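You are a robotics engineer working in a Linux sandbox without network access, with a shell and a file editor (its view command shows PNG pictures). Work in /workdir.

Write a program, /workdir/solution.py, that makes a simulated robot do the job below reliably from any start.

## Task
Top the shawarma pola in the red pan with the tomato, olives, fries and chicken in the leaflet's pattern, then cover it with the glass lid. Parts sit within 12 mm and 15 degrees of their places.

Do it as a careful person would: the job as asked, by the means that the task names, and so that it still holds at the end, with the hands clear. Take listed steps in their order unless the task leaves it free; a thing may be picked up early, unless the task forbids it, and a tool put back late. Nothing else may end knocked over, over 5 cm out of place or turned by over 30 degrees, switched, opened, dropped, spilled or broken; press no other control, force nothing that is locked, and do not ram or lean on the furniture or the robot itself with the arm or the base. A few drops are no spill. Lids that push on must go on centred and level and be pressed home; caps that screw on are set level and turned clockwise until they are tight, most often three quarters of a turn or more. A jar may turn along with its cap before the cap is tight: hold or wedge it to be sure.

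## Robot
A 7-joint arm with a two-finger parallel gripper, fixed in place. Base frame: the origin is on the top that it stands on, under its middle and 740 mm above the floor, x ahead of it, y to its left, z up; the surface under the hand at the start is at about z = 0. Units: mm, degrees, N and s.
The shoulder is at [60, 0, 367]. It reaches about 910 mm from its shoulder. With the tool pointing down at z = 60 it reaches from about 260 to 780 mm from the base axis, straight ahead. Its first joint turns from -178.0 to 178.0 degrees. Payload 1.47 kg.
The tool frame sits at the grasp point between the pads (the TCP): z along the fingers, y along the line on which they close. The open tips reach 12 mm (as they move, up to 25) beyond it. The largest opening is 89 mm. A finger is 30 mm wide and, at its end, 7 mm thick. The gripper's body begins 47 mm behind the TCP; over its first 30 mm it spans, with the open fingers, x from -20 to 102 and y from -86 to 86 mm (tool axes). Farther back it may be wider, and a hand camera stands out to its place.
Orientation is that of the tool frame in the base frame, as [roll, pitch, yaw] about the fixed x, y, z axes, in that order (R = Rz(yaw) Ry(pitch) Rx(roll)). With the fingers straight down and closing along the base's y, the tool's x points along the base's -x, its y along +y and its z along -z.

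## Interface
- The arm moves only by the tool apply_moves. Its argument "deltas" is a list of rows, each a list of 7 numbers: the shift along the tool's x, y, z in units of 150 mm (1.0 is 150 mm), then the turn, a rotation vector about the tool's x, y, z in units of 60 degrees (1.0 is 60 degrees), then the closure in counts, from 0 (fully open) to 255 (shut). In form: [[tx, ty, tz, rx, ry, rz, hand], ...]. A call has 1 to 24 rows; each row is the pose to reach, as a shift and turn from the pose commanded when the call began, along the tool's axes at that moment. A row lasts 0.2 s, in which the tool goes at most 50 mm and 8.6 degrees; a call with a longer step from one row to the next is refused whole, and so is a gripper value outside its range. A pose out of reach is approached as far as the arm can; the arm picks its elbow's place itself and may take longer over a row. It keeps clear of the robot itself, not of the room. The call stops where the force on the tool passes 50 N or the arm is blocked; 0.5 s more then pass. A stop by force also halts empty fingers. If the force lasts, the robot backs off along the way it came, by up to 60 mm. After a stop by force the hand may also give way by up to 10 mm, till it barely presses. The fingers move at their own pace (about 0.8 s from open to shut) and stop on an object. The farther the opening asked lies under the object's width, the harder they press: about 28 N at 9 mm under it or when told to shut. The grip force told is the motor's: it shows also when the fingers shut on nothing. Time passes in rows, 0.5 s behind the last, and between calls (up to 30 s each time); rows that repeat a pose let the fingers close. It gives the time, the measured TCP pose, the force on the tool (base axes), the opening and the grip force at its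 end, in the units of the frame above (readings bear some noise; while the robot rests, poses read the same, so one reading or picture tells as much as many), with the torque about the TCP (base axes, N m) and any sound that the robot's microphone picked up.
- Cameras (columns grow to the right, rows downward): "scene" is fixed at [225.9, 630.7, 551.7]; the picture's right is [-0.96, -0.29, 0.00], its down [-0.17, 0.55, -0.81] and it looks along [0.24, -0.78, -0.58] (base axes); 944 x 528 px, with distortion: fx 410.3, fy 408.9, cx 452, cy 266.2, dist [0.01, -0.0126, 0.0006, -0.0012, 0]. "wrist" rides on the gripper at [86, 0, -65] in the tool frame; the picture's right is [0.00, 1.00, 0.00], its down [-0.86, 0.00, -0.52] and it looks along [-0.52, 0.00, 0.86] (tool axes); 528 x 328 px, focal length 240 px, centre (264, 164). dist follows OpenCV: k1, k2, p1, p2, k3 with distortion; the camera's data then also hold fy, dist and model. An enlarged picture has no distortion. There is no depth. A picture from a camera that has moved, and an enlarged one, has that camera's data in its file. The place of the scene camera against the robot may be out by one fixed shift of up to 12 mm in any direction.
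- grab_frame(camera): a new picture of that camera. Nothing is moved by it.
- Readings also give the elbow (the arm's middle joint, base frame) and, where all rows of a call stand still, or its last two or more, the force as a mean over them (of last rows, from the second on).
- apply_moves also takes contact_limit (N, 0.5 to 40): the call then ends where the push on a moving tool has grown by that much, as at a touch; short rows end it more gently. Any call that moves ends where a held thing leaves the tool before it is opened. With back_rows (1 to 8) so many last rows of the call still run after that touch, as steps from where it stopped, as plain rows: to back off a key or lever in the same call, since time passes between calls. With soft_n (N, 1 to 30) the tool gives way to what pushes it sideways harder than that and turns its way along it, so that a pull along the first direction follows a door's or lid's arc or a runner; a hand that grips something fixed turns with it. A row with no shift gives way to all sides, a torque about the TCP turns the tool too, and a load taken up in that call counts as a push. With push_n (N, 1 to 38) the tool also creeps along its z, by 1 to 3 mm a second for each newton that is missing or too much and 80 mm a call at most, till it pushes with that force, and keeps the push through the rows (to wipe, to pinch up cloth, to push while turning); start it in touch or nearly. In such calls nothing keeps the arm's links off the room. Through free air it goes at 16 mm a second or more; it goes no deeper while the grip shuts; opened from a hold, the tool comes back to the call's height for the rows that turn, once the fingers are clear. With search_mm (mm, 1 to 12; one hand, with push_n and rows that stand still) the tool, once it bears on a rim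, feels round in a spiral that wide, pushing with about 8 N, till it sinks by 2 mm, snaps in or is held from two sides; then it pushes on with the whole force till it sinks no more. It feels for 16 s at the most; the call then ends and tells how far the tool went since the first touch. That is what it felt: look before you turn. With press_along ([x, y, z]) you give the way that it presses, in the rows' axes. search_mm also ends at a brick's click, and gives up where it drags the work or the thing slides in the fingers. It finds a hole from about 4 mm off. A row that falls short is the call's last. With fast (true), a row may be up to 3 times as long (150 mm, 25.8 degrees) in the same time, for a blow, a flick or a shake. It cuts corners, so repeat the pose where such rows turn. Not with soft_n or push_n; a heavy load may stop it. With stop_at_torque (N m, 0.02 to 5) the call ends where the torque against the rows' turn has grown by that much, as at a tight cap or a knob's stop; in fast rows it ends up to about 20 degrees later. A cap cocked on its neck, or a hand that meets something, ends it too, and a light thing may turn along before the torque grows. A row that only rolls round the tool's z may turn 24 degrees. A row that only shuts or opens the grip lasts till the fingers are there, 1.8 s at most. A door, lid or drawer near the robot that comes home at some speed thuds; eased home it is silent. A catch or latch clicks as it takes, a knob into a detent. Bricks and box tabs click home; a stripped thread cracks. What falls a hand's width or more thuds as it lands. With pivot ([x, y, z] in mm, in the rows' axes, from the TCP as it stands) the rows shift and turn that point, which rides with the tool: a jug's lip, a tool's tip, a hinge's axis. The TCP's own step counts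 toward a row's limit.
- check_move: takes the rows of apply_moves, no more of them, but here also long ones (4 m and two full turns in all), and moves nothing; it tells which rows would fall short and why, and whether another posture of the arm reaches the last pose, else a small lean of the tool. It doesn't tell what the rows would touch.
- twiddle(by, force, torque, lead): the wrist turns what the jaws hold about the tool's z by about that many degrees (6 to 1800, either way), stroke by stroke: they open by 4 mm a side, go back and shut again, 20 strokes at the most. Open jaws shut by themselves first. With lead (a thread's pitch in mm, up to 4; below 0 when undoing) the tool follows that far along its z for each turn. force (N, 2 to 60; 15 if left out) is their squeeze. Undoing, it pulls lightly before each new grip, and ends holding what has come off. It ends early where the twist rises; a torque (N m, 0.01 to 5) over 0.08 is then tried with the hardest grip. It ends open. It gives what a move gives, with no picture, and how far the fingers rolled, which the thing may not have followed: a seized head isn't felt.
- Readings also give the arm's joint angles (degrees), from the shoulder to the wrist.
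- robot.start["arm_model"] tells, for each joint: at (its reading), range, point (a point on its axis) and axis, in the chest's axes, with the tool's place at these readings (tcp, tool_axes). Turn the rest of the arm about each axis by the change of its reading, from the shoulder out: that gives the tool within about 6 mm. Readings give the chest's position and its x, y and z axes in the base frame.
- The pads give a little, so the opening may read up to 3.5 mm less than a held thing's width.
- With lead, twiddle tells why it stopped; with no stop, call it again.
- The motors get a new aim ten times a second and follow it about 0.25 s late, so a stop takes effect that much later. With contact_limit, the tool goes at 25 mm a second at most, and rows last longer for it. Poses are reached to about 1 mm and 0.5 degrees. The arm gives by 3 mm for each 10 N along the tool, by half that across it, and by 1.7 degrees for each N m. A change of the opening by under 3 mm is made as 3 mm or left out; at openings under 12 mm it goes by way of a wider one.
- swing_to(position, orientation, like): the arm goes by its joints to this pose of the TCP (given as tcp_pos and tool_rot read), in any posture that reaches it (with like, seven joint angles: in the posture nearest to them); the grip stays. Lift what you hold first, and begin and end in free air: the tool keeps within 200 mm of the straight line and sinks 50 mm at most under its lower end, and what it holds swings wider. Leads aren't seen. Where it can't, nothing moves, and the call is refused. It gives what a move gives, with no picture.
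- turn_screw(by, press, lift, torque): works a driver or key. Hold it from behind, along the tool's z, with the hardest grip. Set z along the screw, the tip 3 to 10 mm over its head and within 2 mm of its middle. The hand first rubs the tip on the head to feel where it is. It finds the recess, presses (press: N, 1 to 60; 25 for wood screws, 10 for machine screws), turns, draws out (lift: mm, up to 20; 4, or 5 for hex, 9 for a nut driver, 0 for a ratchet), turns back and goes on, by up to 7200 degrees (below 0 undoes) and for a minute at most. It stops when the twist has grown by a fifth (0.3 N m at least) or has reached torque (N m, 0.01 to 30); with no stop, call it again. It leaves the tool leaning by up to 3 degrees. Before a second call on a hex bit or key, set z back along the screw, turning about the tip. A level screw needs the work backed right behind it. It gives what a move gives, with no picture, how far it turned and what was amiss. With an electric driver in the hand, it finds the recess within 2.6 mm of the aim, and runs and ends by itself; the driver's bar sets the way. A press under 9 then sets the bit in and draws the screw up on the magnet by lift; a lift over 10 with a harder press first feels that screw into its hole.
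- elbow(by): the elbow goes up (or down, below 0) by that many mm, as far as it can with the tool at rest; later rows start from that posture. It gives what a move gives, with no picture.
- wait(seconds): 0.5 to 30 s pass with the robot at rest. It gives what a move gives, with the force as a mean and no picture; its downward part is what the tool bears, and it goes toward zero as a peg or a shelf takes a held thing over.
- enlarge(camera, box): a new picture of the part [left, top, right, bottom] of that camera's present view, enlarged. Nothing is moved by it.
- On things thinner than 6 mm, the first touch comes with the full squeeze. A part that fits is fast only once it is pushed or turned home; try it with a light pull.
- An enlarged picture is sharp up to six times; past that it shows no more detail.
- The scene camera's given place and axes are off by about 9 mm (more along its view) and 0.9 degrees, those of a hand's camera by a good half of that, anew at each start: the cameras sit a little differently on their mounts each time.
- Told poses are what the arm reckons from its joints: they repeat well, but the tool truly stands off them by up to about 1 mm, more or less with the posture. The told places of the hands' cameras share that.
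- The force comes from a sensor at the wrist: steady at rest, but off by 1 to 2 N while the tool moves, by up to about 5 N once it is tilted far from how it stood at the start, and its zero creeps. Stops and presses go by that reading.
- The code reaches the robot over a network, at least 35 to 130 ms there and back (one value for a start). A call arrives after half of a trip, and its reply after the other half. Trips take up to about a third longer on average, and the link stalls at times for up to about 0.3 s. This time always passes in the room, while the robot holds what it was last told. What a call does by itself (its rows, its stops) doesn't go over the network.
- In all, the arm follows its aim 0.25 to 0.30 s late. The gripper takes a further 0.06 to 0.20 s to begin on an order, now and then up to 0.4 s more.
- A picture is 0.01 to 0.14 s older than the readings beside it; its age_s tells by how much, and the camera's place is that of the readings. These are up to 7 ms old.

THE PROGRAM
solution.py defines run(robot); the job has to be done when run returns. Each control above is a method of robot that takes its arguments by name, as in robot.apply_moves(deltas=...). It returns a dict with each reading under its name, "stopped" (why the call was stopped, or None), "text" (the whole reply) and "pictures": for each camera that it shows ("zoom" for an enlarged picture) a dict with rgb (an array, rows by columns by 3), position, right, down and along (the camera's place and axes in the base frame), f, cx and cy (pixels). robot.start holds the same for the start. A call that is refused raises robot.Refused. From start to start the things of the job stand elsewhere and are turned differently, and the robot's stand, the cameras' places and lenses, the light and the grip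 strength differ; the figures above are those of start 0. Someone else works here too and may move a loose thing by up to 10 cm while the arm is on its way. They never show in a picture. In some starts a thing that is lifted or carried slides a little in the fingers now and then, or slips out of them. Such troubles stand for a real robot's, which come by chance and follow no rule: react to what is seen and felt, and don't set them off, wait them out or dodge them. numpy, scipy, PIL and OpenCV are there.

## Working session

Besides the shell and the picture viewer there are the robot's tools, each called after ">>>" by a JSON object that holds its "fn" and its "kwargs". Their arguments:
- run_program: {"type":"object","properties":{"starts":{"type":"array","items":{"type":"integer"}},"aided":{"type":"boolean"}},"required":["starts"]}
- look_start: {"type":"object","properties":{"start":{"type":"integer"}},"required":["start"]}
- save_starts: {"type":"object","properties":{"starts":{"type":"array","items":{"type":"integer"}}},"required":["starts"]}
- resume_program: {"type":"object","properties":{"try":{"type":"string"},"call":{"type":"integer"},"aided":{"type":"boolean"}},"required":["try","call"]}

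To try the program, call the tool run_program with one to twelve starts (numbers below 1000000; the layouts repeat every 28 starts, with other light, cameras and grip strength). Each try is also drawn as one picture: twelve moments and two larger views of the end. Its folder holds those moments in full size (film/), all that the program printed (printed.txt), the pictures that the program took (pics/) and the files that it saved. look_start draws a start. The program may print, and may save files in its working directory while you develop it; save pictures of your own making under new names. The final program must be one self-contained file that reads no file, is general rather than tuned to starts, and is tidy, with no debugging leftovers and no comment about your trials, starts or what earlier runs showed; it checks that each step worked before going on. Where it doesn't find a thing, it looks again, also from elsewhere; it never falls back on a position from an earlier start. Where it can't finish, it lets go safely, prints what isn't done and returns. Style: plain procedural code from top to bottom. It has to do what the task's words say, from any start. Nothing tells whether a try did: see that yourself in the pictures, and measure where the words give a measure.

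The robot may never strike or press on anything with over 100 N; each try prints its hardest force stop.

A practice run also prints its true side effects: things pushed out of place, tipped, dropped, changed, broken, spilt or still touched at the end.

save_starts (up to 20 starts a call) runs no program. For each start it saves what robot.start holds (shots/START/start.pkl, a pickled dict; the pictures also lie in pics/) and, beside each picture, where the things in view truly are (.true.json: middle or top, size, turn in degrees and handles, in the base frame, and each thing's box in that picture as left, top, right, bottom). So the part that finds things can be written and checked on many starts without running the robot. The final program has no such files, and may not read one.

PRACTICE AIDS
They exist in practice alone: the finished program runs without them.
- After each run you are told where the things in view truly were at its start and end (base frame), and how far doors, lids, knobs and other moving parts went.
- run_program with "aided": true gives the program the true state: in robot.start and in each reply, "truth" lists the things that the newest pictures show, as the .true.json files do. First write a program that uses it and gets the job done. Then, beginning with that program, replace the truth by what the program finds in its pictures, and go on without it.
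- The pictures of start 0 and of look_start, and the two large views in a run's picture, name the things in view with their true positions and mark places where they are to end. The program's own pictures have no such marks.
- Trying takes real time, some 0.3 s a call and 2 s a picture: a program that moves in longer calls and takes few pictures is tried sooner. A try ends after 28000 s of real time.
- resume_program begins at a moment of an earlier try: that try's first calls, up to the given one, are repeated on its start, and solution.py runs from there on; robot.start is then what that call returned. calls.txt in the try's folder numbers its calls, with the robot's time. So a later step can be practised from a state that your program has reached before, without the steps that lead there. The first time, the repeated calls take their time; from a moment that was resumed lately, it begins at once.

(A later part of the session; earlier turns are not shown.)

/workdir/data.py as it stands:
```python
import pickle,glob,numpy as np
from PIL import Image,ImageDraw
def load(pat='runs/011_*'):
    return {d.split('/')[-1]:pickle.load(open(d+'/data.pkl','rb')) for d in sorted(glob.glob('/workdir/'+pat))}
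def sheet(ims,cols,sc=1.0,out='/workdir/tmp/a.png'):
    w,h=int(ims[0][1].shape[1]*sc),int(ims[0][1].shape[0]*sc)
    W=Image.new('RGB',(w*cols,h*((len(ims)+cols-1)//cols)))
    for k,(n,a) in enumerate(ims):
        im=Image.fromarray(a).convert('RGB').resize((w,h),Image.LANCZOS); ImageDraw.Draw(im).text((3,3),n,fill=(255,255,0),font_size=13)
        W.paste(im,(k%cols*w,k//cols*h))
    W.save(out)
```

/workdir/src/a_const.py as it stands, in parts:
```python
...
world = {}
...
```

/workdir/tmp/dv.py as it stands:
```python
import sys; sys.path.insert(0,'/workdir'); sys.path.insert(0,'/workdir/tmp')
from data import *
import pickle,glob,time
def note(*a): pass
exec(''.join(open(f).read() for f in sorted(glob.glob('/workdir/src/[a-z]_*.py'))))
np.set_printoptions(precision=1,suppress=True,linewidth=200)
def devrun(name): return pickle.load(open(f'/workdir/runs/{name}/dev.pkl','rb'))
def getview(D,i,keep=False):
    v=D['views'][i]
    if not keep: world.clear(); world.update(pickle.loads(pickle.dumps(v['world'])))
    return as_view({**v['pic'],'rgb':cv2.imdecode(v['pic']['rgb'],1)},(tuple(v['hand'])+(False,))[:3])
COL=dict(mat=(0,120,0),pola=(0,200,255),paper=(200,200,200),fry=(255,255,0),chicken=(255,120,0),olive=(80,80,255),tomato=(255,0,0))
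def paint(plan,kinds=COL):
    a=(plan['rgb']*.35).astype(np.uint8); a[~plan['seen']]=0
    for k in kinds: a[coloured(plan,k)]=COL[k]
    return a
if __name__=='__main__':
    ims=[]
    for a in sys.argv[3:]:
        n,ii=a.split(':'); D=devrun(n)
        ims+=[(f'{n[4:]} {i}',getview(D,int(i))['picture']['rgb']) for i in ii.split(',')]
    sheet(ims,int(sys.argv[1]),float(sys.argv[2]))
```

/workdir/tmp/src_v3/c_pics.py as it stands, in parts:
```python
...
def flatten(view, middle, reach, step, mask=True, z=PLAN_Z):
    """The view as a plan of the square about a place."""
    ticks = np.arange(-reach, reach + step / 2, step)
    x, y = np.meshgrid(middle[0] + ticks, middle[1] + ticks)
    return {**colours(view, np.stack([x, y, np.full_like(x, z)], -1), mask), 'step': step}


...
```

>>> {"fn": "run_program", "kwargs": {"starts": [35,36,38,39,40,42,43,44,45,48,50,53]}}

```text
start 35: the program ran to its end; ended at 570 s after 417 calls; force stops 0; side effects: none; picture: runs/021_start35/film.png
truly, at the start (base frame, mm): red nonstick pan middle [553.0, -45.0, 38.0], turned -180.0 degrees; glass lid middle [851.0, -93.0, 40.0], turned -176.0 degrees; french fry middle [264.0, -284.0, 6.0], turned 180.0 degrees; chicken piece middle [397.0, 5.0, 18.0], turned 86.0 degrees; olive ring middle [400.0, 119.0, 15.0], turned -164.0 degrees; french fry middle [223.0, -180.0, 16.0], turned -175.0 degrees; chicken piece middle [273.0, -43.0, 18.0], turned 165.0 degrees; olive ring middle [354.0, -57.0, 15.0], turned 28.0 degrees; french fry middle [314.0, -140.0, 16.0], turned -22.0 degrees; chicken piece middle [198.0, -43.0, 18.0], turned 176.0 degrees; olive ring middle [313.0, 70.0, 15.0], turned 0.0 degrees; french fry middle [232.0, -129.0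, 16.0], turned -172.0 degrees; chicken piece middle [348.0, 11.0, 18.0], turned 168.0 degrees; olive ring middle [207.0, 120.0, 15.0], turned 137.0 degrees; french fry middle [328.0, -96.0, 16.0], turned -176.0 degrees; chicken piece middle [273.0, 11.0, 18.0], turned -178.0 degrees
truly, at the end (base frame, mm): red nonstick pan middle [553.0, -45.0, 38.0], turned -180.0 degrees; glass lid middle [552.0, -44.0, 89.0], turned -176.0 degrees; french fry middle [494.0, -79.0, 36.0], turned -150.0 degrees; chicken piece middle [641.0, -45.0, 38.0], turned 90.0 degrees; french fry middle [494.0, -11.0, 36.0], turned 150.0 degrees; chicken piece middle [596.0, 30.0, 38.0], turned 150.0 degrees; olive ring middle [601.0, -46.0, 35.0], turned 28.0 degrees; french fry middle [611.0, -79.0, 36.0], turned -30.0 degrees; chicken piece middle [507.0, 32.0, 38.0], turned -149.0 degrees; olive ring middle [576.0, -3.0, 35.0], turned 0.0 degrees; french fry middle [552.0, -115.0, 36.0], turned 90.0 degrees; chicken piece middle [596.0, -122.0, 38.0], turned 30.0 degrees; olive ring middle [529.0, -2.0, 35.0], turned 136.0 degrees; french fry middle [611.0, -12.0, 36.0], turned -150.0 degrees; chicken piece middle [508.0, -121.0, 38.0], turned -30.0 degrees; olive ring middle [530.0, -89.0, 35.0], turned 0.0 degrees
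laid {'tomato': 1, 'olive': 6, 'fry': 6, 'chicken': 6} t 534.6
The pola is topped and covered.

start 36: the program ran to its end; ended at 587 s after 428 calls; force stops 0; side effects: none; picture: runs/021_start36/film.png
truly, at the start (base frame, mm): red nonstick pan middle [553.0, -45.0, 38.0], turned -180.0 degrees; glass lid middle [843.0, -65.0, 40.0], turned -180.0 degrees; french fry middle [309.0, -277.0, 6.0], turned -162.0 degrees; chicken piece middle [372.0, -35.0, 18.0], turned -152.0 degrees; olive ring middle [403.0, 84.0, 15.0], turned -51.0 degrees; french fry middle [223.0, -180.0, 16.0], turned -175.0 degrees; chicken piece middle [294.0, -46.0, 18.0], turned -128.0 degrees; olive ring middle [347.0, 139.0, 9.0], turned -178.0 degrees; french fry middle [307.0, -154.0, 16.0], turned 95.0 degrees; chicken piece middle [220.0, -50.0, 18.0], turned 134.0 degrees; olive ring middle [313.0, 70.0, 15.0], turned 0.0 degrees; french fry middle [223.0, -138.0, 16.0], turned -177.0 degrees; chicken piece middle [371.0, 35.0, 18.0], turned 70.0 degrees; olive ring middle [263.0, 82.0, 15.0], turned 0.0 degrees; french fry middle [328.0, -96.0, 16.0], turned -176.0 degrees; chicken piece middle [273.0, 11.0, 18.0], turned -178.0 degrees
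truly, at the end (base frame, mm): red nonstick pan middle [553.0, -45.0, 38.0], turned 180.0 degrees; glass lid middle [552.0, -45.0, 89.0], turned -180.0 degrees; french fry middle [494.0, -11.0, 36.0], turned 150.0 degrees; chicken piece middle [640.0, -43.0, 38.0], turned 90.0 degrees; olive ring middle [577.0, -86.0, 35.0], turned -51.0 degrees; french fry middle [492.0, -80.0, 36.0], turned -150.0 degrees; chicken piece middle [597.0, 30.0, 38.0], turned 150.0 degrees; olive ring middle [529.0, -88.0, 35.0], turned -105.0 degrees; french fry middle [611.0, -80.0, 36.0], turned 150.0 degrees; chicken piece middle [510.0, 32.0, 38.0], turned -150.0 degrees; olive ring middle [601.0, -43.0, 35.0], turned 0.0 degrees; french fry middle [553.0, -115.0, 36.0], turned 90.0 degrees; chicken piece middle [595.0, -121.0, 38.0], turned 30.0 degrees; olive ring middle [577.0, -3.0, 35.0], turned 0.0 degrees; french fry middle [610.0, -12.0, 36.0], turned -150.0 degrees; chicken piece middle [508.0, -120.0, 38.0], turned -30.0 degrees
laid {'tomato': 1, 'olive': 5, 'fry': 6, 'chicken': 6} t 549.3
laid {'tomato': 1, 'olive': 6, 'fry': 6, 'chicken': 6} t 553.1
The pola is topped and covered.

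start 38: the program ran to its end; ended at 647 s after 524 calls; force stops 0; side effects: none; picture: runs/021_start38/film.png
truly, at the start (base frame, mm): red nonstick pan middle [553.0, -45.0, 38.0], turned -180.0 degrees; glass lid middle [873.0, 27.0, 40.0], turned 79.0 degrees; french fry middle [306.0, -199.0, 16.0], turned -112.0 degrees; chicken piece middle [373.0, 122.0, 18.0], turned -75.0 degrees; olive ring middle [341.0, 30.0, 15.0], turned -117.0 degrees; french fry middle [223.0, -180.0, 16.0], turned -175.0 degrees; chicken piece middle [273.0, -43.0, 18.0], turned 165.0 degrees; olive ring middle [328.0, 112.0, 15.0], turned -162.0 degrees; french fry middle [328.0, -138.0, 16.0], turned -179.0 degrees; chicken piece middle [220.0, -46.0, 18.0], turned 39.0 degrees; olive ring middle [316.0, -9.0, 15.0], turned -162.0 degrees; french fry middle [223.0, -138.0, 16.0], turned -177.0 degrees; chicken piece middle [396.0, 4.0, 18.0], turned -120.0 degrees; olive ring middle [266.0, 51.0, 15.0], turned 140.0 degrees; french fry middle [328.0, -96.0, 16.0], turned -176.0 degrees; chicken piece middle [273.0, 11.0, 18.0], turned -178.0 degrees
truly, at the end (base frame, mm): red nonstick pan middle [553.0, -45.0, 38.0], turned 180.0 degrees; glass lid middle [552.0, -46.0, 89.0], turned 79.0 degrees; french fry middle [552.0, 25.0, 36.0], turned -90.0 degrees; chicken piece middle [596.0, -121.0, 38.0], turned 30.0 degrees; olive ring middle [600.0, -46.0, 35.0], turned -116.0 degrees; french fry middle [492.0, -79.0, 36.0], turned -150.0 degrees; chicken piece middle [596.0, 31.0, 38.0], turned 150.0 degrees; olive ring middle [529.0, -88.0, 35.0], turned -164.0 degrees; french fry middle [611.0, -79.0, 36.0], turned 150.0 degrees; chicken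 piece middle [509.0, 32.0, 38.0], turned -151.0 degrees; french fry middle [495.0, -13.0, 36.0], turned 150.0 degrees; chicken piece middle [639.0, -43.0, 38.0], turned 90.0 degrees; olive ring middle [577.0, -2.0, 35.0], turned 136.0 degrees; french fry middle [610.0, -11.0, 36.0], turned -150.0 degrees; chicken piece middle [508.0, -122.0, 38.0], turned -30.0 degrees; olive ring middle [504.0, -45.0, 35.0], turned 0.0 degrees
laid {'tomato': 1, 'olive': 6, 'fry': 6, 'chicken': 6} t 613.1
The pola is topped and covered.

start 39: the program ran to its end; ended at 629 s after 471 calls; force stops 0; side effects: none; picture: runs/021_start39/film.png
truly, at the start (base frame, mm): red nonstick pan middle [553.0, -45.0, 38.0], turned -180.0 degrees; glass lid middle [860.0, 21.0, 40.0], turned 90.0 degrees; french fry middle [323.0, -343.0, 6.0], turned 10.0 degrees; chicken piece middle [348.0, -43.0, 18.0], turned -180.0 degrees; olive ring middle [391.0, -1.0, 15.0], turned -177.0 degrees; french fry middle [223.0, -180.0, 16.0], turned -175.0 degrees; chicken piece middle [273.0, -43.0, 18.0], turned 165.0 degrees; olive ring middle [373.0, 112.0, 15.0], turned 71.0 degrees; french fry middle [328.0, -138.0, 16.0], turned -179.0 degrees; chicken piece middle [198.0, -43.0, 18.0], turned 176.0 degrees; olive ring middle [304.0, 50.0, 15.0], turned -145.0 degrees; french fry middle [223.0, -138.0, 16.0], turned -177.0 degrees; chicken piece middle [323.0, 117.0, 18.0], turned -103.0 degrees; olive ring middle [263.0, 82.0, 15.0], turned 0.0 degrees; french fry middle [311.0, -111.0, 16.0], turned -178.0 degrees; chicken piece middle [273.0, 11.0, 18.0], turned -178.0 degrees
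truly, at the end (base frame, mm): red nonstick pan middle [553.0, -45.0, 38.0], turned 180.0 degrees; glass lid middle [553.0, -47.0, 89.0], turned 90.0 degrees; french fry middle [494.0, -79.0, 36.0], turned 30.0 degrees; chicken piece middle [597.0, 33.0, 38.0], turned 150.0 degrees; olive ring middle [602.0, -45.0, 35.0], turned -177.0 degrees; french fry middle [494.0, -11.0, 36.0], turned 150.0 degrees; chicken piece middle [641.0, -46.0, 38.0], turned 90.0 degrees; olive ring middle [577.0, -89.0, 35.0], turned 70.0 degrees; french fry middle [611.0, -12.0, 36.0], turned -150.0 degrees; chicken piece middle [509.0, 32.0, 38.0], turned -150.0 degrees; olive ring middle [577.0, -2.0, 35.0], turned -149.0 degrees; french fry middle [553.0, -113.0, 36.0], turned 89.0 degrees; chicken piece middle [509.0, -121.0, 38.0], turned -32.0 degrees; olive ring middle [527.0, -87.0, 35.0], turned 0.0 degrees; french fry middle [611.0, -80.0, 36.0], turned 150.0 degrees; chicken piece middle [596.0, -121.0, 38.0], turned 29.0 degrees
laid {'tomato': 1, 'olive': 6, 'fry': 6, 'chicken': 6} t 593.0
The pola is topped and covered.

start 40: the program ran to its end; ended at 574 s after 448 calls; force stops 0; side effects: none; picture: runs/021_start40/film.png
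truly, at the start (base frame, mm): red nonstick pan middle [553.0, -45.0, 38.0], turned -180.0 degrees; glass lid middle [907.0, -60.0, 40.0], turned 30.0 degrees; french fry middle [391.0, -117.0, 16.0], turned 111.0 degrees; chicken piece middle [348.0, -43.0, 18.0], turned -180.0 degrees; olive ring middle [402.0, 102.0, 15.0], turned -13.0 degrees; french fry middle [223.0, -180.0, 16.0], turned -175.0 degrees; chicken piece middle [273.0, -43.0, 18.0], turned 165.0 degrees; olive ring middle [392.0, -44.0, 15.0], turned -118.0 degrees; french fry middle [328.0, -138.0, 16.0], turned -179.0 degrees; chicken piece middle [198.0, -43.0, 18.0], turned 176.0 degrees; olive ring middle [301.0, 84.0, 15.0], turned 82.0 degrees; french fry middle [223.0, -138.0, 16.0], turned -177.0 degrees; chicken piece middle [338.0, 39.0, 18.0], turned -105.0 degrees; olive ring middle [250.0, 66.0, 15.0], turned -18.0 degrees; french fry middle [328.0, -96.0, 16.0], turned -176.0 degrees; chicken piece middle [273.0, 11.0, 18.0], turned -178.0 degrees
truly, at the end (base frame, mm): red nonstick pan middle [553.0, -45.0, 38.0], turned -180.0 degrees; glass lid middle [552.0, -46.0, 89.0], turned 29.0 degrees; french fry middle [611.0, -12.0, 36.0], turned -150.0 degrees; chicken piece middle [641.0, -43.0, 38.0], turned 90.0 degrees; olive ring middle [577.0, -87.0, 35.0], turned -15.0 degrees; french fry middle [494.0, -79.0, 36.0], turned -150.0 degrees; chicken piece middle [599.0, 31.0, 38.0], turned 150.0 degrees; olive ring middle [602.0, -45.0, 35.0], turned -119.0 degrees; french fry middle [553.0, 20.0, 36.0], turned -90.0 degrees; chicken piece middle [511.0, 33.0, 38.0], turned -150.0 degrees; olive ring middle [577.0, -1.0, 35.0], turned 78.0 degrees; french fry middle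 [495.0, -11.0, 36.0], turned 150.0 degrees; chicken piece middle [597.0, -121.0, 38.0], turned 29.0 degrees; olive ring middle [529.0, -87.0, 35.0], turned -15.0 degrees; french fry middle [611.0, -78.0, 36.0], turned 150.0 degrees; chicken piece middle [510.0, -122.0, 38.0], turned -30.0 degrees
laid {'tomato': 1, 'olive': 6, 'fry': 6, 'chicken': 6} t 540.0
The pola is topped and covered.

start 42: the program ran to its end; ended at 561 s after 422 calls; force stops 0; side effects: none; picture: runs/021_start42/film.png
truly, at the start (base frame, mm): red nonstick pan middle [553.0, -45.0, 38.0], turned -180.0 degrees; glass lid middle [895.0, 18.0, 40.0], turned 148.0 degrees; french fry middle [288.0, -367.0, 6.0], turned 42.0 degrees; chicken piece middle [365.0, -46.0, 18.0], turned 178.0 degrees; olive ring middle [395.0, 18.0, 15.0], turned 100.0 degrees; french fry middle [223.0, -180.0, 16.0], turned -175.0 degrees; chicken piece middle [273.0, -43.0, 18.0], turned 165.0 degrees; olive ring middle [379.0, 70.0, 15.0], turned -44.0 degrees; french fry middle [309.0, -156.0, 16.0], turned 53.0 degrees; chicken piece middle [198.0, -43.0, 18.0], turned 176.0 degrees; olive ring middle [313.0, 70.0, 15.0], turned 0.0 degrees; french fry middle [223.0, -138.0, 16.0], turned -177.0 degrees; chicken piece middle [348.0, 11.0, 18.0], turned 168.0 degrees; olive ring middle [265.0, 107.0, 15.0], turned -36.0 degrees; french fry middle [328.0, -96.0, 16.0], turned -176.0 degrees; chicken piece middle [273.0, 11.0, 18.0], turned -178.0 degrees
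truly, at the end (base frame, mm): red nonstick pan middle [553.0, -45.0, 38.0], turned 180.0 degrees; glass lid middle [552.0, -46.0, 89.0], turned 149.0 degrees; french fry middle [495.0, -78.0, 36.0], turned 30.0 degrees; chicken piece middle [643.0, -44.0, 38.0], turned 90.0 degrees; olive ring middle [603.0, -44.0, 35.0], turned 100.0 degrees; french fry middle [494.0, -11.0, 36.0], turned 150.0 degrees; chicken piece middle [597.0, 32.0, 38.0], turned 150.0 degrees; olive ring middle [579.0, -87.0, 35.0], turned -45.0 degrees; french fry middle [612.0, -78.0, 36.0], turned -30.0 degrees; chicken piece middle [510.0, 32.0, 38.0], turned -150.0 degrees; olive ring middle [578.0, -1.0, 35.0], turned 0.0 degrees; french fry middle [553.0, -112.0, 36.0], turned 90.0 degrees; chicken piece middle [598.0, -121.0, 38.0], turned 30.0 degrees; olive ring middle [530.0, -87.0, 35.0], turned -37.0 degrees; french fry middle [610.0, -11.0, 36.0], turned -150.0 degrees; chicken piece middle [511.0, -120.0, 38.0], turned -30.0 degrees
laid {'tomato': 1, 'olive': 6, 'fry': 6, 'chicken': 6} t 523.2
The pola is topped and covered.

start 43: the program ran to its end; ended at 621 s after 437 calls; force stops 0; side effects: none; picture: runs/021_start43/film.png
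truly, at the start (base frame, mm): red nonstick pan middle [553.0, -45.0, 38.0], turned -180.0 degrees; glass lid middle [843.0, -65.0, 40.0], turned 180.0 degrees; french fry middle [294.0, -286.0, 6.0], turned 102.0 degrees; chicken piece middle [362.0, 68.0, 18.0], turned -63.0 degrees; olive ring middle [392.0, -21.0, 15.0], turned 113.0 degrees; french fry middle [223.0, -180.0, 16.0], turned -175.0 degrees; chicken piece middle [306.0, -57.0, 18.0], turned 179.0 degrees; olive ring middle [401.0, -78.0, 15.0], turned -15.0 degrees; french fry middle [328.0, -138.0, 16.0], turned -179.0 degrees; chicken piece middle [198.0, -43.0, 18.0], turned 176.0 degrees; olive ring middle [309.0, 108.0, 15.0], turned 77.0 degrees; french fry middle [223.0, -138.0, 16.0], turned -177.0 degrees; chicken piece middle [358.0, 121.0, 18.0], turned 158.0 degrees; olive ring middle [214.0, 115.0, 15.0], turned 90.0 degrees; french fry middle [328.0, -96.0, 16.0], turned -176.0 degrees; chicken piece middle [279.0, 31.0, 18.0], turned -125.0 degrees
truly, at the end (base frame, mm): red nonstick pan middle [553.0, -45.0, 38.0], turned -180.0 degrees; glass lid middle [553.0, -45.0, 89.0], turned -179.0 degrees; french fry middle [493.0, -10.0, 36.0], turned 150.0 degrees; french fry middle [493.0, -80.0, 36.0], turned -150.0 degrees; chicken piece middle [641.0, -45.0, 38.0], turned 90.0 degrees; olive ring middle [601.0, -46.0, 35.0], turned -14.0 degrees; french fry middle [612.0, -80.0, 36.0], turned 150.0 degrees; chicken piece middle [508.0, 32.0, 38.0], turned -149.0 degrees; olive ring middle [527.0, -87.0, 35.0], turned 78.0 degrees; french fry middle [554.0, -113.0, 36.0], turned 90.0 degrees; chicken piece middle [510.0, -123.0, 38.0], turned -31.0 degrees; olive ring middle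 [503.0, -46.0, 35.0], turned 91.0 degrees; french fry middle [611.0, -12.0, 36.0], turned -150.0 degrees; chicken piece middle [597.0, 31.0, 38.0], turned 150.0 degrees; olive ring middle [528.0, -2.0, 35.0], turned 0.0 degrees; french fry middle [552.0, 23.0, 36.0], turned 90.0 degrees
laid {'tomato': 1, 'olive': 6, 'fry': 6, 'chicken': 6} t 581.0
The pola is topped and covered.

start 44: the program ran to its end; ended at 598 s after 441 calls; force stops 0; side effects: none; picture: runs/021_start44/film.png
truly, at the start (base frame, mm): red nonstick pan middle [556.0, -38.0, 38.0], turned 180.0 degrees; glass lid middle [846.0, -60.0, 40.0], turned 180.0 degrees; french fry middle [219.0, -254.0, 6.0], turned 163.0 degrees; chicken piece middle [351.0, -34.0, 18.0], turned -180.0 degrees; olive ring middle [416.0, 78.0, 15.0], turned 0.0 degrees; french fry middle [225.0, -171.0, 16.0], turned -176.0 degrees; chicken piece middle [299.0, 64.0, 18.0], turned -90.0 degrees; olive ring middle [404.0, -27.0, 15.0], turned -15.0 degrees; french fry middle [330.0, -129.0, 16.0], turned -179.0 degrees; chicken piece middle [201.0, -34.0, 18.0], turned 175.0 degrees; olive ring middle [330.0, 109.0, 15.0], turned -112.0 degrees; french fry middle [225.0, -129.0, 16.0], turned -177.0 degrees; chicken piece middle [351.0, 20.0, 18.0], turned 168.0 degrees; olive ring middle [266.0, 91.0, 15.0], turned 0.0 degrees; french fry middle [330.0, -87.0, 16.0], turned -177.0 degrees; chicken piece middle [276.0, 20.0, 18.0], turned -179.0 degrees
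truly, at the end (base frame, mm): red nonstick pan middle [556.0, -38.0, 38.0], turned 180.0 degrees; glass lid middle [554.0, -38.0, 89.0], turned 180.0 degrees; french fry middle [495.0, -73.0, 36.0], turned -151.0 degrees; chicken piece middle [642.0, -39.0, 38.0], turned 89.0 degrees; olive ring middle [580.0, -80.0, 35.0], turned -1.0 degrees; french fry middle [498.0, -6.0, 36.0], turned 150.0 degrees; chicken piece middle [600.0, 37.0, 38.0], turned 150.0 degrees; olive ring middle [603.0, -38.0, 35.0], turned -15.0 degrees; french fry middle [613.0, -72.0, 36.0], turned 150.0 degrees; chicken piece middle [513.0, 39.0, 38.0], turned -147.0 degrees; olive ring middle [530.0, -80.0, 35.0], turned -110.0 degrees; french fry middle [554.0, -104.0, 36.0], turned 90.0 degrees; chicken piece middle [597.0, -115.0, 38.0], turned 30.0 degrees; olive ring middle [580.0, 4.0, 35.0], turned -1.0 degrees; french fry middle [615.0, -4.0, 36.0], turned -150.0 degrees; chicken piece middle [509.0, -113.0, 38.0], turned -30.0 degrees
laid {'tomato': 1, 'olive': 6, 'fry': 6, 'chicken': 6} t 563.8
The pola is topped and covered.

start 45: the program ran to its end; ended at 599 s after 446 calls; force stops 0; side effects: none; picture: runs/021_start45/film.png
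truly, at the start (base frame, mm): red nonstick pan middle [560.0, -31.0, 38.0], turned -180.0 degrees; glass lid middle [905.0, 26.0, 40.0], turned 22.0 degrees; french fry middle [329.0, -186.0, 16.0], turned -71.0 degrees; chicken piece middle [403.0, -43.0, 18.0], turned -152.0 degrees; olive ring middle [320.0, 133.0, 15.0], turned 180.0 degrees; french fry middle [231.0, -167.0, 16.0], turned -175.0 degrees; chicken piece middle [280.0, -30.0, 18.0], turned 165.0 degrees; olive ring middle [409.0, 83.0, 15.0], turned -6.0 degrees; french fry middle [336.0, -124.0, 16.0], turned -179.0 degrees; chicken piece middle [205.0, -30.0, 18.0], turned 176.0 degrees; olive ring middle [294.0, 61.0, 15.0], turned 172.0 degrees; french fry middle [231.0, -125.0, 16.0], turned -177.0 degrees; chicken piece middle [355.0, 25.0, 18.0], turned 168.0 degrees; olive ring middle [270.0, 95.0, 15.0], turned 0.0 degrees; french fry middle [336.0, -82.0, 16.0], turned -176.0 degrees; chicken piece middle [280.0, 24.0, 18.0], turned -178.0 degrees
truly, at the end (base frame, mm): red nonstick pan middle [560.0, -31.0, 38.0], turned -180.0 degrees; glass lid middle [559.0, -30.0, 89.0], turned 22.0 degrees; french fry middle [559.0, 39.0, 36.0], turned -89.0 degrees; chicken piece middle [648.0, -31.0, 38.0], turned 90.0 degrees; olive ring middle [536.0, -75.0, 35.0], turned 180.0 degrees; french fry middle [501.0, -67.0, 36.0], turned -149.0 degrees; chicken piece middle [604.0, 47.0, 38.0], turned 150.0 degrees; olive ring middle [585.0, -75.0, 35.0], turned -8.0 degrees; french fry middle [617.0, -64.0, 36.0], turned 151.0 degrees; chicken piece middle [513.0, -108.0, 38.0], turned -30.0 degrees; olive ring middle [610.0, -31.0, 35.0], turned 175.0 degrees; french fry middle [502.0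, 0.0, 36.0], turned 150.0 degrees; chicken piece middle [604.0, -109.0, 38.0], turned 30.0 degrees; olive ring middle [585.0, 11.0, 35.0], turned 0.0 degrees; french fry middle [620.0, 4.0, 36.0], turned -149.0 degrees; chicken piece middle [514.0, 43.0, 38.0], turned -150.0 degrees
laid {'tomato': 1, 'olive': 6, 'fry': 6, 'chicken': 6} t 564.6
The pola is topped and covered.

start 48: the program ran to its end; ended at 637 s after 475 calls; force stops 0; side effects: none; picture: runs/021_start48/film.png
truly, at the start (base frame, mm): red nonstick pan middle [553.0, -45.0, 38.0], turned -180.0 degrees; glass lid middle [909.0, -31.0, 40.0], turned 158.0 degrees; french fry middle [193.0, -299.0, 6.0], turned 133.0 degrees; chicken piece middle [348.0, -43.0, 18.0], turned -180.0 degrees; olive ring middle [413.0, 70.0, 15.0], turned 0.0 degrees; french fry middle [223.0, -180.0, 16.0], turned -175.0 degrees; chicken piece middle [273.0, -43.0, 18.0], turned 165.0 degrees; olive ring middle [400.0, 133.0, 10.0], turned -160.0 degrees; french fry middle [328.0, -138.0, 16.0], turned -179.0 degrees; chicken piece middle [206.0, 106.0, 18.0], turned -151.0 degrees; olive ring middle [316.0, 103.0, 15.0], turned -6.0 degrees; french fry middle [223.0, -138.0, 16.0], turned -177.0 degrees; chicken piece middle [390.0, 1.0, 18.0], turned 96.0 degrees; olive ring middle [226.0, 62.0, 15.0], turned 8.0 degrees; french fry middle [314.0, 19.0, 16.0], turned 89.0 degrees; chicken piece middle [273.0, 11.0, 18.0], turned -178.0 degrees
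truly, at the end (base frame, mm): red nonstick pan middle [616.0, -67.0, 38.0], turned -179.0 degrees; glass lid middle [614.0, -67.0, 89.0], turned 158.0 degrees; french fry middle [556.0, -104.0, 36.0], turned -149.0 degrees; chicken piece middle [661.0, -143.0, 38.0], turned 30.0 degrees; french fry middle [556.0, -36.0, 36.0], turned 151.0 degrees; chicken piece middle [659.0, 10.0, 38.0], turned 151.0 degrees; olive ring middle [592.0, -111.0, 35.0], turned -154.0 degrees; french fry middle [672.0, -33.0, 36.0], turned -149.0 degrees; chicken piece middle [526.0, -67.0, 38.0], turned -88.0 degrees; olive ring middle [663.0, -68.0, 35.0], turned -6.0 degrees; french fry middle [616.0, -135.0, 36.0], turned 91.0 degrees; chicken piece middle [703.0, -65.0, 38.0], turned 91.0 degrees; olive ring middle [567.0, -68.0, 35.0], turned 7.0 degrees; french fry middle [674.0, -101.0, 36.0], turned -29.0 degrees; chicken piece middle [573.0, -145.0, 38.0], turned -29.0 degrees; olive ring middle [640.0, -25.0, 35.0], turned 91.0 degrees
laid {'tomato': 1, 'olive': 6, 'fry': 6, 'chicken': 6} t 598.8
The pola is topped and covered.

start 50: the program ran to its end; ended at 650 s after 479 calls; force stops 0; side effects: none; picture: runs/021_start50/film.png
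truly, at the start (base frame, mm): red nonstick pan middle [553.0, -45.0, 38.0], turned -180.0 degrees; glass lid middle [894.0, -20.0, 40.0], turned 161.0 degrees; french fry middle [371.0, -192.0, 16.0], turned -29.0 degrees; chicken piece middle [348.0, -43.0, 18.0], turned -180.0 degrees; olive ring middle [372.0, 91.0, 15.0], turned 154.0 degrees; french fry middle [223.0, -180.0, 16.0], turned -175.0 degrees; chicken piece middle [273.0, -43.0, 18.0], turned 165.0 degrees; olive ring middle [267.0, 138.0, 9.0], turned 179.0 degrees; french fry middle [328.0, -138.0, 16.0], turned -179.0 degrees; chicken piece middle [198.0, -43.0, 18.0], turned 176.0 degrees; olive ring middle [334.0, 98.0, 15.0], turned -123.0 degrees; french fry middle [223.0, -138.0, 16.0], turned -177.0 degrees; chicken piece middle [402.0, 2.0, 18.0], turned 92.0 degrees; olive ring middle [263.0, 82.0, 15.0], turned 0.0 degrees; french fry middle [328.0, -96.0, 16.0], turned -176.0 degrees; chicken piece middle [284.0, 26.0, 18.0], turned -119.0 degrees
truly, at the end (base frame, mm): red nonstick pan middle [553.0, -45.0, 38.0], turned -180.0 degrees; glass lid middle [552.0, -45.0, 89.0], turned 161.0 degrees; french fry middle [553.0, 24.0, 36.0], turned -90.0 degrees; olive ring middle [576.0, -88.0, 35.0], turned 152.0 degrees; french fry middle [493.0, -80.0, 36.0], turned -150.0 degrees; chicken piece middle [509.0, -121.0, 38.0], turned -30.0 degrees; olive ring middle [501.0, -47.0, 35.0], turned 166.0 degrees; french fry middle [611.0, -79.0, 36.0], turned 150.0 degrees; chicken piece middle [510.0, 33.0, 38.0], turned -150.0 degrees; olive ring middle [603.0, -45.0, 35.0], turned -123.0 degrees; french fry middle [495.0, -12.0, 36.0], turned 150.0 degrees; chicken piece middle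 [642.0, -45.0, 38.0], turned 89.0 degrees; olive ring middle [578.0, -3.0, 35.0], turned 0.0 degrees; french fry middle [611.0, -12.0, 36.0], turned -150.0 degrees; chicken piece middle [598.0, 30.0, 38.0], turned 149.0 degrees; olive ring middle [527.0, -87.0, 35.0], turned 102.0 degrees
laid {'tomato': 1, 'olive': 6, 'fry': 6, 'chicken': 6} t 606.8
The pola is topped and covered.

start 53: the program ran to its end; ended at 601 s after 455 calls; force stops 0; side effects: none; picture: runs/021_start53/film.png
truly, at the start (base frame, mm): red nonstick pan middle [553.0, -45.0, 38.0], turned -180.0 degrees; glass lid middle [874.0, 6.0, 40.0], turned 177.0 degrees; french fry middle [301.0, -211.0, 16.0], turned -24.0 degrees; chicken piece middle [366.0, 75.0, 18.0], turned -69.0 degrees; olive ring middle [266.0, 134.0, 9.0], turned -71.0 degrees; french fry middle [223.0, -180.0, 16.0], turned -175.0 degrees; chicken piece middle [273.0, -43.0, 18.0], turned 165.0 degrees; olive ring middle [402.0, -39.0, 15.0], turned -155.0 degrees; french fry middle [328.0, -138.0, 16.0], turned -179.0 degrees; chicken piece middle [198.0, -43.0, 18.0], turned 176.0 degrees; olive ring middle [313.0, 70.0, 15.0], turned 0.0 degrees; french fry middle [223.0, -138.0, 16.0], turned -177.0 degrees; chicken piece middle [394.0, 12.0, 18.0], turned -106.0 degrees; olive ring middle [250.0, 20.0, 15.0], turned -42.0 degrees; french fry middle [328.0, -96.0, 16.0], turned -176.0 degrees; chicken piece middle [295.0, 23.0, 18.0], turned 120.0 degrees
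truly, at the end (base frame, mm): red nonstick pan middle [553.0, -45.0, 38.0], turned -180.0 degrees; glass lid middle [552.0, -46.0, 89.0], turned 178.0 degrees; french fry middle [551.0, 25.0, 36.0], turned -90.0 degrees; olive ring middle [503.0, -47.0, 35.0], turned -75.0 degrees; french fry middle [493.0, -79.0, 36.0], turned -150.0 degrees; chicken piece middle [511.0, -121.0, 38.0], turned -30.0 degrees; olive ring middle [601.0, -44.0, 35.0], turned -156.0 degrees; french fry middle [611.0, -79.0, 36.0], turned 150.0 degrees; chicken piece middle [509.0, 32.0, 38.0], turned -150.0 degrees; olive ring middle [577.0, -87.0, 35.0], turned -1.0 degrees; french fry middle [495.0, -11.0, 36.0], turned 150.0 degrees; chicken piece middle [642.0, -43.0, 38.0], turned 90.0 degrees; olive ring middle [577.0, -2.0, 35.0], turned -44.0 degrees; french fry middle [610.0, -11.0, 36.0], turned -150.0 degrees; chicken piece middle [598.0, 31.0, 38.0], turned 151.0 degrees; olive ring middle [529.0, -87.0, 35.0], turned 1.0 degrees
laid {'tomato': 1, 'olive': 6, 'fry': 6, 'chicken': 6} t 559.0
The pola is topped and covered.
```

```bash
cd /workdir && cat tmp/an.py | head -30; python3 tmp/an.py 021 | cut -c1-200 | head -90
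```

```text
import sys,re,glob
for d in sys.argv[1:]:
  for r in sorted(glob.glob(f'/workdir/runs/{d}*')):
    L=open(r+'/log.txt').read().splitlines(); print('==',r.split('/')[-1],L[-1][:70],'| picks',sum(' gripped' in l for l in L),'homes',sum(' home ' in l for l in L),'2views',sum('two views' in l for l in L))
    for l in L:
        bad=re.search(r'MISSED|BLOCKED|LOST|NO PLAN|SEARCH|REFIND|Traceback|left the tool|PUSH|FLIP',l)
        m=re.search(r'misfit (\w+) (\d) ([\d.]+)',l)
        if m and .45<float(m[3])<3: bad=1
        m=re.search(r'  move (.*) off \[([^\]]*)\]',l)
        if m and ('as much a' not in m[1] and max(abs(float(x)) for x in m[2].split())>5): bad=1
        if bad: print(re.sub(r'\s+',' ',l)[:190])
== 021_start35  569.0 c417 real 3107.37 cpu 50.16 | picks 20 homes 6 2views 0
 560.9 c407 move stopped in row 16: the force on the tool changed by as much to [543.3 -41.7 109.1 -6.6 39.7 -4.6] off [-0.4 -0.6 14.5 0.1 0.1 -0.1] F [-0.6, 0.4, -3.3] J [10.4, 28.2, -16.5,
== 021_start36  586.0 c428 real 3206.72 cpu 58.27 | picks 20 homes 8 2views 0
 577.6 c418 move stopped in row 17: the force on the tool changed by as much to [540.6 -44.5 109.1 -4.7 39.9 -3.3] off [ 1. 0.1 14.2 -0.1 0.2 0.1] F [0.7, -0.3, -2.6] J [17.1, 30.2, -27.0, 1
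== 021_start38  644.1 c524 real 3827.31 cpu 71.02 | picks 22 homes 6 2views 1
 362.7 c277 move stopped in row 5: the held thing left the tool; the commande to [390.7 6.7 108. 59.8 6.2 -3.5] off [-0.9 -0.1 0. 0.1 0.1 0. ] F [-0.2, 0.0, -0.3] J [3.0, 3.0, -3.8, 162.0, -
 362.7 c277 LOST [389.8 6.6 108. 59.9 6.3 -3.4]
 376.4 c287 MISSED
 635.7 c514 move stopped in row 16: the force on the tool changed by as much to [542.6 -46.5 109.1 1.9 40. 1.3] off [-0. 0.3 15.1 -0.3 0.1 -0.1] F [-2.1, -0.6, 1.5] J [-41.9, 32.2, 36.4, 150
== 021_start39  625.4 c471 real 3422.04 cpu 59.94 | picks 24 homes 5 2views 1
 129.7 c102 move stopped in row 5: the held thing left the tool; the commande to [262.7 81.3 99.1 -45.1 -0.1 -0.1] off [-0.9 -0.3 -0.5 0. 0.1 0.1] F [0.0, -0.2, -0.1] J [32.4, -11.2, -16.2, 
 129.7 c102 LOST [261.8 81. 98.6 -45.1 0. 0. ]
 244.8 c196 move stopped in row 5: the held thing left the tool; the commande to [ 315. -111.6 124.7 2.7 0.2 0.1] off [ 0.1 0.8 0.1 -0. -0.1 -0. ] F [-0.1, -0.2, 0.2] J [-18.8, -8.5, -5.3, 1
 244.8 c196 LOST [ 315.1 -110.8 124.8 2.7 0.1 0.1]
 380.4 c293 move stopped in row 4: the held thing left the tool; the commande to [ 482.9 -85.4 132.4 -150.5 0. 0. ] off [-172.7 -101.6 -0.1 -20.2 -0.1 -0.2] F [0.0, 0.1, 0.4] J [-49.3, -4.5,
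 380.4 c293 LOST [ 310.2 -187. 132.3 -170.7 -0.1 -0.2]
 419.4 c324 MISSED
 617.2 c461 move stopped in row 14: the force on the tool changed by as much to [544.3 -48.8 109.1 1.5 40. 1. ] off [ 0.2 0.5 16.7 0.3 0.3 0.3] F [-1.7, 0.2, -1.4] J [-27.3, 28.1, 17.9, 150.
== 021_start40  572.5 c448 real 3125.78 cpu 56.06 | picks 21 homes 5 2views 0
 182.2 c146 MISSED
 563.3 c438 move stopped in row 13: the force on the tool changed by as much to [545.2 -45.8 109.1 -4. 39.9 -2.8] off [ 0.8 -0.2 20.2 0.1 0.3 -0.3] F [0.4, 0.6, -2.0] J [-40.1, 33.1, 40.3, 1
== 021_start42  559.8 c422 real 3055.95 cpu 49.25 | picks 20 homes 6 2views 0
 545.8 c412 move stopped in row 16: the force on the tool changed by as much to [544. -47. 109.1 1.4 40. 1. ] off [-0. 0.7 15.7 0.2 -0. 0.2] F [0.3, 0.4, -2.6] J [-7.5, 27.3, -4.6, 150.1, -1
== 021_start43  620.0 c437 real 3510.0 cpu 53.12 | picks 21 homes 6 2views 1
 470.4 c337 misfit chicken 2 1.2
 606.0 c427 move stopped in row 16: the force on the tool changed by as much to [543.3 -44.3 109.1 -4.7 39.9 -3.2] off [ 0.2 -0.1 14.5 0.1 0.1 -0. ] F [-0.4, 0.1, -2.1] J [11.4, 28.8, -20.1,
== 021_start44  596.6 c441 real 3345.8 cpu 55.53 | picks 21 homes 6 2views 0
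 153.8 c121 MISSED
 188.6 c144 SEARCH olive
 588.1 c431 move stopped in row 17: the force on the tool changed by as much to [544.2 -37.2 109.1 -4.3 39.9 -3. ] off [-0.3 -0.4 14.8 -0.1 0.3 -0.2] F [0.0, 0.3, -2.3] J [7.0, 28.0, -13.3, 
== 021_start45  597.2 c446 real 3431.79 cpu 58.84 | picks 21 homes 7 2views 1
 474.3 c345 MISSED
 587.9 c436 move stopped in row 17: the force on the tool changed by as much to [549.7 -30.3 109.1 1.7 40. 1.2] off [ 0. 0. 15.2 0.3 -0. 0. ] F [1.3, -1.0, -4.2] J [1.9, 28.0, -11.4, 149.3, 
== 021_start48  636.4 c475 real 3380.92 cpu 59.02 | picks 20 homes 8 2views 1
 38.8 c24 MISSED
 61.5 c43 REFIND PAN [ 0.9 -3.8 12.1 0.2 -0.4 0.2 616.1 -67.2] 91.5
 72.4 c49 REFIND PAN [ 1.2 -3.7 12.5 0.2 -0.4 0.2 615.5 -67.8] 91.0
 622.5 c465 move stopped in row 16: the force on the tool changed by as much to [604.8 -66.4 109.1 -2.1 40. -1.4] off [ 0.8 -0.7 15.2 -0. -0.1 -0.3] F [2.7, -0.2, -2.7] J [-17.4, 31.9, 8.7, 
== 021_start50  648.2 c479 real 3803.34 cpu 61.54 | picks 21 homes 7 2views 1
 457.7 c343 move to [499.2 26.5 108. 63.6 2.3 4.1] off [-6.7 -1. 0.8 -6.3 -0.1 -0.2] F [0.1, 0.3, -0.4] J [-49.6, 85.1, 86.1, 111.8, 93.0, -80.1, -175.3]
 634.2 c469 move stopped in row 16: the force on the tool changed by as much to [543.1 -45.2 109.1 -1.4 40. -1. ] off [ 0. 0.4 14.9 0.1 -0.2 -0.2] F [-0.5, 0.2, -2.4] J [-2.9, 27.2, -6.3, 15
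== 021_start53  599.4 c455 real 3272.44 cpu 57.03 | picks 21 homes 5 2views 2
 502.7 c386 move stopped in row 6: the held thing left the tool; the commande to [518.1 30.9 108. 31.5 -16.4 -1.9] off [-139.9 -46.7 -0.2 -24.2 -2.3 2.4] F [0.4, 0.2, 0.0] J [-18.0, 12.0, 14
 502.7 c386 LOST [378.2 -15.8 107.8 7.3 -18.7 0.5]
 587.0 c445 move stopped in row 17: the force on the tool changed by as much to [542.4 -46.7 109.1 0.5 40. 0.4] off [-0.6 -0.2 14.3 0.4 0.2 -0. ] F [0.3, 1.3, -2.7] J [-17.6, 27.6, 8.1, 151.
```

```bash
cd /workdir && ls runs/021_start48 runs/021_start48/film; cat tmp/mv.py
```

```text
runs/021_start48:
calls.txt
dev.pkl
film
film.png
log.txt
pics
printed.txt
solution.py

runs/021_start48/film:
00_0s.png
01_22s.png
02_56s.png
03_80s.png
04_106s.png
05_156s.png
06_196s.png
07_276s.png
08_343s.png
09_427s.png
10_589s.png
11_637s.png
from dv import *
for n in sys.argv[1:]:
    D=devrun(n); last={}; L=open(f'runs/{n}/log.txt').read().splitlines(); print(n)
    pans=[(x['t'],t['centre'][:2]) for x in D['views'] for t in x['truth'] if 'pan' in t['name']]
    print('  pan',[p for p,q in zip(pans[1:],pans) if length(np.subtract(p[1],q[1]))>1.5])
    for k,l in enumerate(L):
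        if 'MISSED' in l:
            t=float(l.split()[0]); pl=[m for m in L[:k] if ' plan ' in m][-1]; g=np.array(pl.split('grasp [')[1].split(']')[0].split(),float)
            b=[x for x in D['views'] if x['t']<t][-2]; a=[x for x in D['views'] if x['t']>t][:3]
            near=lambda x:sorted([(round(length(np.array(u['centre'][:2])-g[:2])),u['name'][:7],u['centre'],u['tilt']) for u in x['truth'] if 'pan' not in u['name']])[:1]
            print('  ',t,g,[' '.join(m.split()[2:])[:40] for m in L[k-2:k]],near(b),'->',near(a[0]))
    F=[(round(m[0]),np.round(m[4],1).tolist()) for m in D['moves'] if np.hypot(*m[4][:2])>2.5]; print('  side forces',F[:12])
```

```bash
cd /workdir && sed -n 1,60p runs/021_start48/log.txt | cut -c1-170 | grep -v ' map ' | head -48; python3 tmp/mv.py 021_start48 | tail -1
cat > tmp/ends.py <<'EOF'
from dv import *
ims=[]
for r in sorted(glob.glob(f'runs/{sys.argv[1]}_start*'),key=lambda s:int(s.split('start')[1])):
    n=r[5:]; D=devrun(n); L=open(f'{r}/log.txt').read().splitlines()
    k=max(i for i,l in enumerate(L) if ' map ' in l); i=[int(l.split()[3]) for l in L[:k] if l.split()[2:3]==['view']][-1]
    v=getview(D,i); p=flatten(v,world['pan'],135,0.75,z=38); ims.append((n[4:],p['rgb'].astype(np.uint8)))
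sheet(ims,4,1)
EOF
python3 tmp/ends.py 021
```

```text
   5.0 c2 home [ -6. -10.  -1. 139.  -0.  50.  -6.]
   8.3 c4   view 0 [359.9 -89.6 289.8   0.    0.1   0. ] 
  10.4 c6   view 1 [601.  -58.9 339.8  -0.1  24.7  -0. ] 
  12.0 c8   view 2 [740.2 -30.1 279.2   0.2  38.1   0. ] 
  16.0 c10   view 3 [542.6 -56.6 198.9  80.1   0.9   5. ] 
  18.8 c12   view 4 [522.6 -46.3 180.1  -0.2   9.9   0.2] 
  21.7 c14   view 5 [548.4 -64.9 258.8 -80.2   1.   -5. ] 
  28.1 c17   view 6 [284.   30.2 173.8 -89.9 -14.8 -15.3] 
  28.1 c17 survey {'camera error': array([ 1.2, -3.6, 12.1,  0.2, -0.4,  0.2]), 'white': array([4.7, 4.7, 4.7], dtype=float32), 'leaflet': array([[ 295. , -250.5],
       [ 730. , -250.5]]), 'lid': array([910.5, -29.8,  10. ]), 'missed': [], 'mat': {'middle': array([552.5, -43.8]), 'yaw': 90.0, 'half': array([172.2, 431. ]), 'top': 
  31.6 c20   view 7 [692.  130.2 110.4 -89.9  -0.1   0.1] 
  31.6 c20 pan check 0 None
  31.6 c21   view 8 [692.  130.2 110.4 -89.9  -0.1   0.1] zoom
  31.6 c21 examine tomato [692.4  80.2  15. ] 0.0 tilt 0.0 share 0.87
  31.6 c21 misfit tomato 0 15.63
  31.6 c22 plan 3.6 grasp [692.4  80.2  34.8 -45.    0.    0. ] 45 drop [552.7 -45.   55.5 -44.5   0.    0. ]
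  38.8 c24   move stopped in row 6: the force on the tool changed by as much a to [692.4  80.2  34.8 -45.    0.    0. ] off [ 1.3  0.1  7.6 -0.1 -0.  -0.3] F [2.0, 1.4, 1
  38.8 c24 MISSED
  41.5 c28   view 9 [649.9 104.8 111.6 -29.9   0.3   0.1] 
  41.5 c28 pan check 15 4.53
  41.5 c29   view 10 [649.9 104.8 111.6 -29.9   0.3   0.1] zoom
  41.5 c29 examine tomato [692.9  79.6  15. ] 0.0 tilt 0.0 share 0.89
  41.5 c29 misfit tomato 0 15.63
  41.5 c30 plan 2.9 grasp [692.9  79.6  34.8  15.    0.    0. ] 45 drop [552.7 -45.   55.5  15.5   0.    0. ]
  49.3 c33 gripped 31.5 2.2
  53.1 c37   view 11 [552.4 -45.6 107.8  15.6   0.2  -0.2] 
  53.1 c37 pan check 56 6.83
  55.8 c39   view 12 [551.3 -55.  197.9  80.    1.    5.2] 
  58.7 c41   view 13 [529.4 -45.9 180.9  -0.    9.9  -0.1] 
  61.5 c43   view 14 [556.3 -64.8 257.7 -80.1   0.8  -4.9] 
  61.5 c43 REFIND PAN [  0.9  -3.8  12.1   0.2  -0.4   0.2 616.1 -67.2] 91.5
  66.6 c45   view 15 [614.  -76.2 197.9  80.1   1.    5. ] 
  69.5 c47   view 16 [592.7 -67.4 181.5  -0.1  10.2  -0. ] 
  72.4 c49   view 17 [620.2 -86.5 256.9 -79.8   0.7  -5.2] 
  72.4 c49 REFIND PAN [  1.2  -3.7  12.5   0.2  -0.4   0.2 615.5 -67.8] 91.0
  80.1 c52 lowered -0.2 31.5 2.9
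  84.0 c57   view 18 [565.2 -68.1 132.2  -0.1  -0.   -0.1] 
  84.0 c57 pan check 58 0.24
  84.0 c58   view 19 [565.2 -68.1 132.2  -0.1  -0.   -0.1] zoom
  84.0 c58 examine tomato [616.4 -69.3  35. ] 0.0 tilt 0.0 share 0.86
  84.0 c58 misfit tomato 0 0.15
  86.7 c61   view 20 [600.9  37.6 112.2  60.4  -0.    0.1] 
  86.7 c61 pan check 42 0.52
  86.7 c62   view 21 [600.9  37.6 112.2  60.4  -0.    0.1] zoom
  86.7 c62 examine olive [651.7  79.6  19.5] 96.0 tilt 90.0 share 0.06
  88.0 c65   view 22 [577.2  51.3 111.2  59.8   0.1   0.1] 
  88.0 c65 pan check 25 0.85
  88.0 c66   view 23 [577.2  51.3 111.2  59.8   0.1   0.1] zoom
  side forces [(622, [2.7, -0.2, -2.7])]
```

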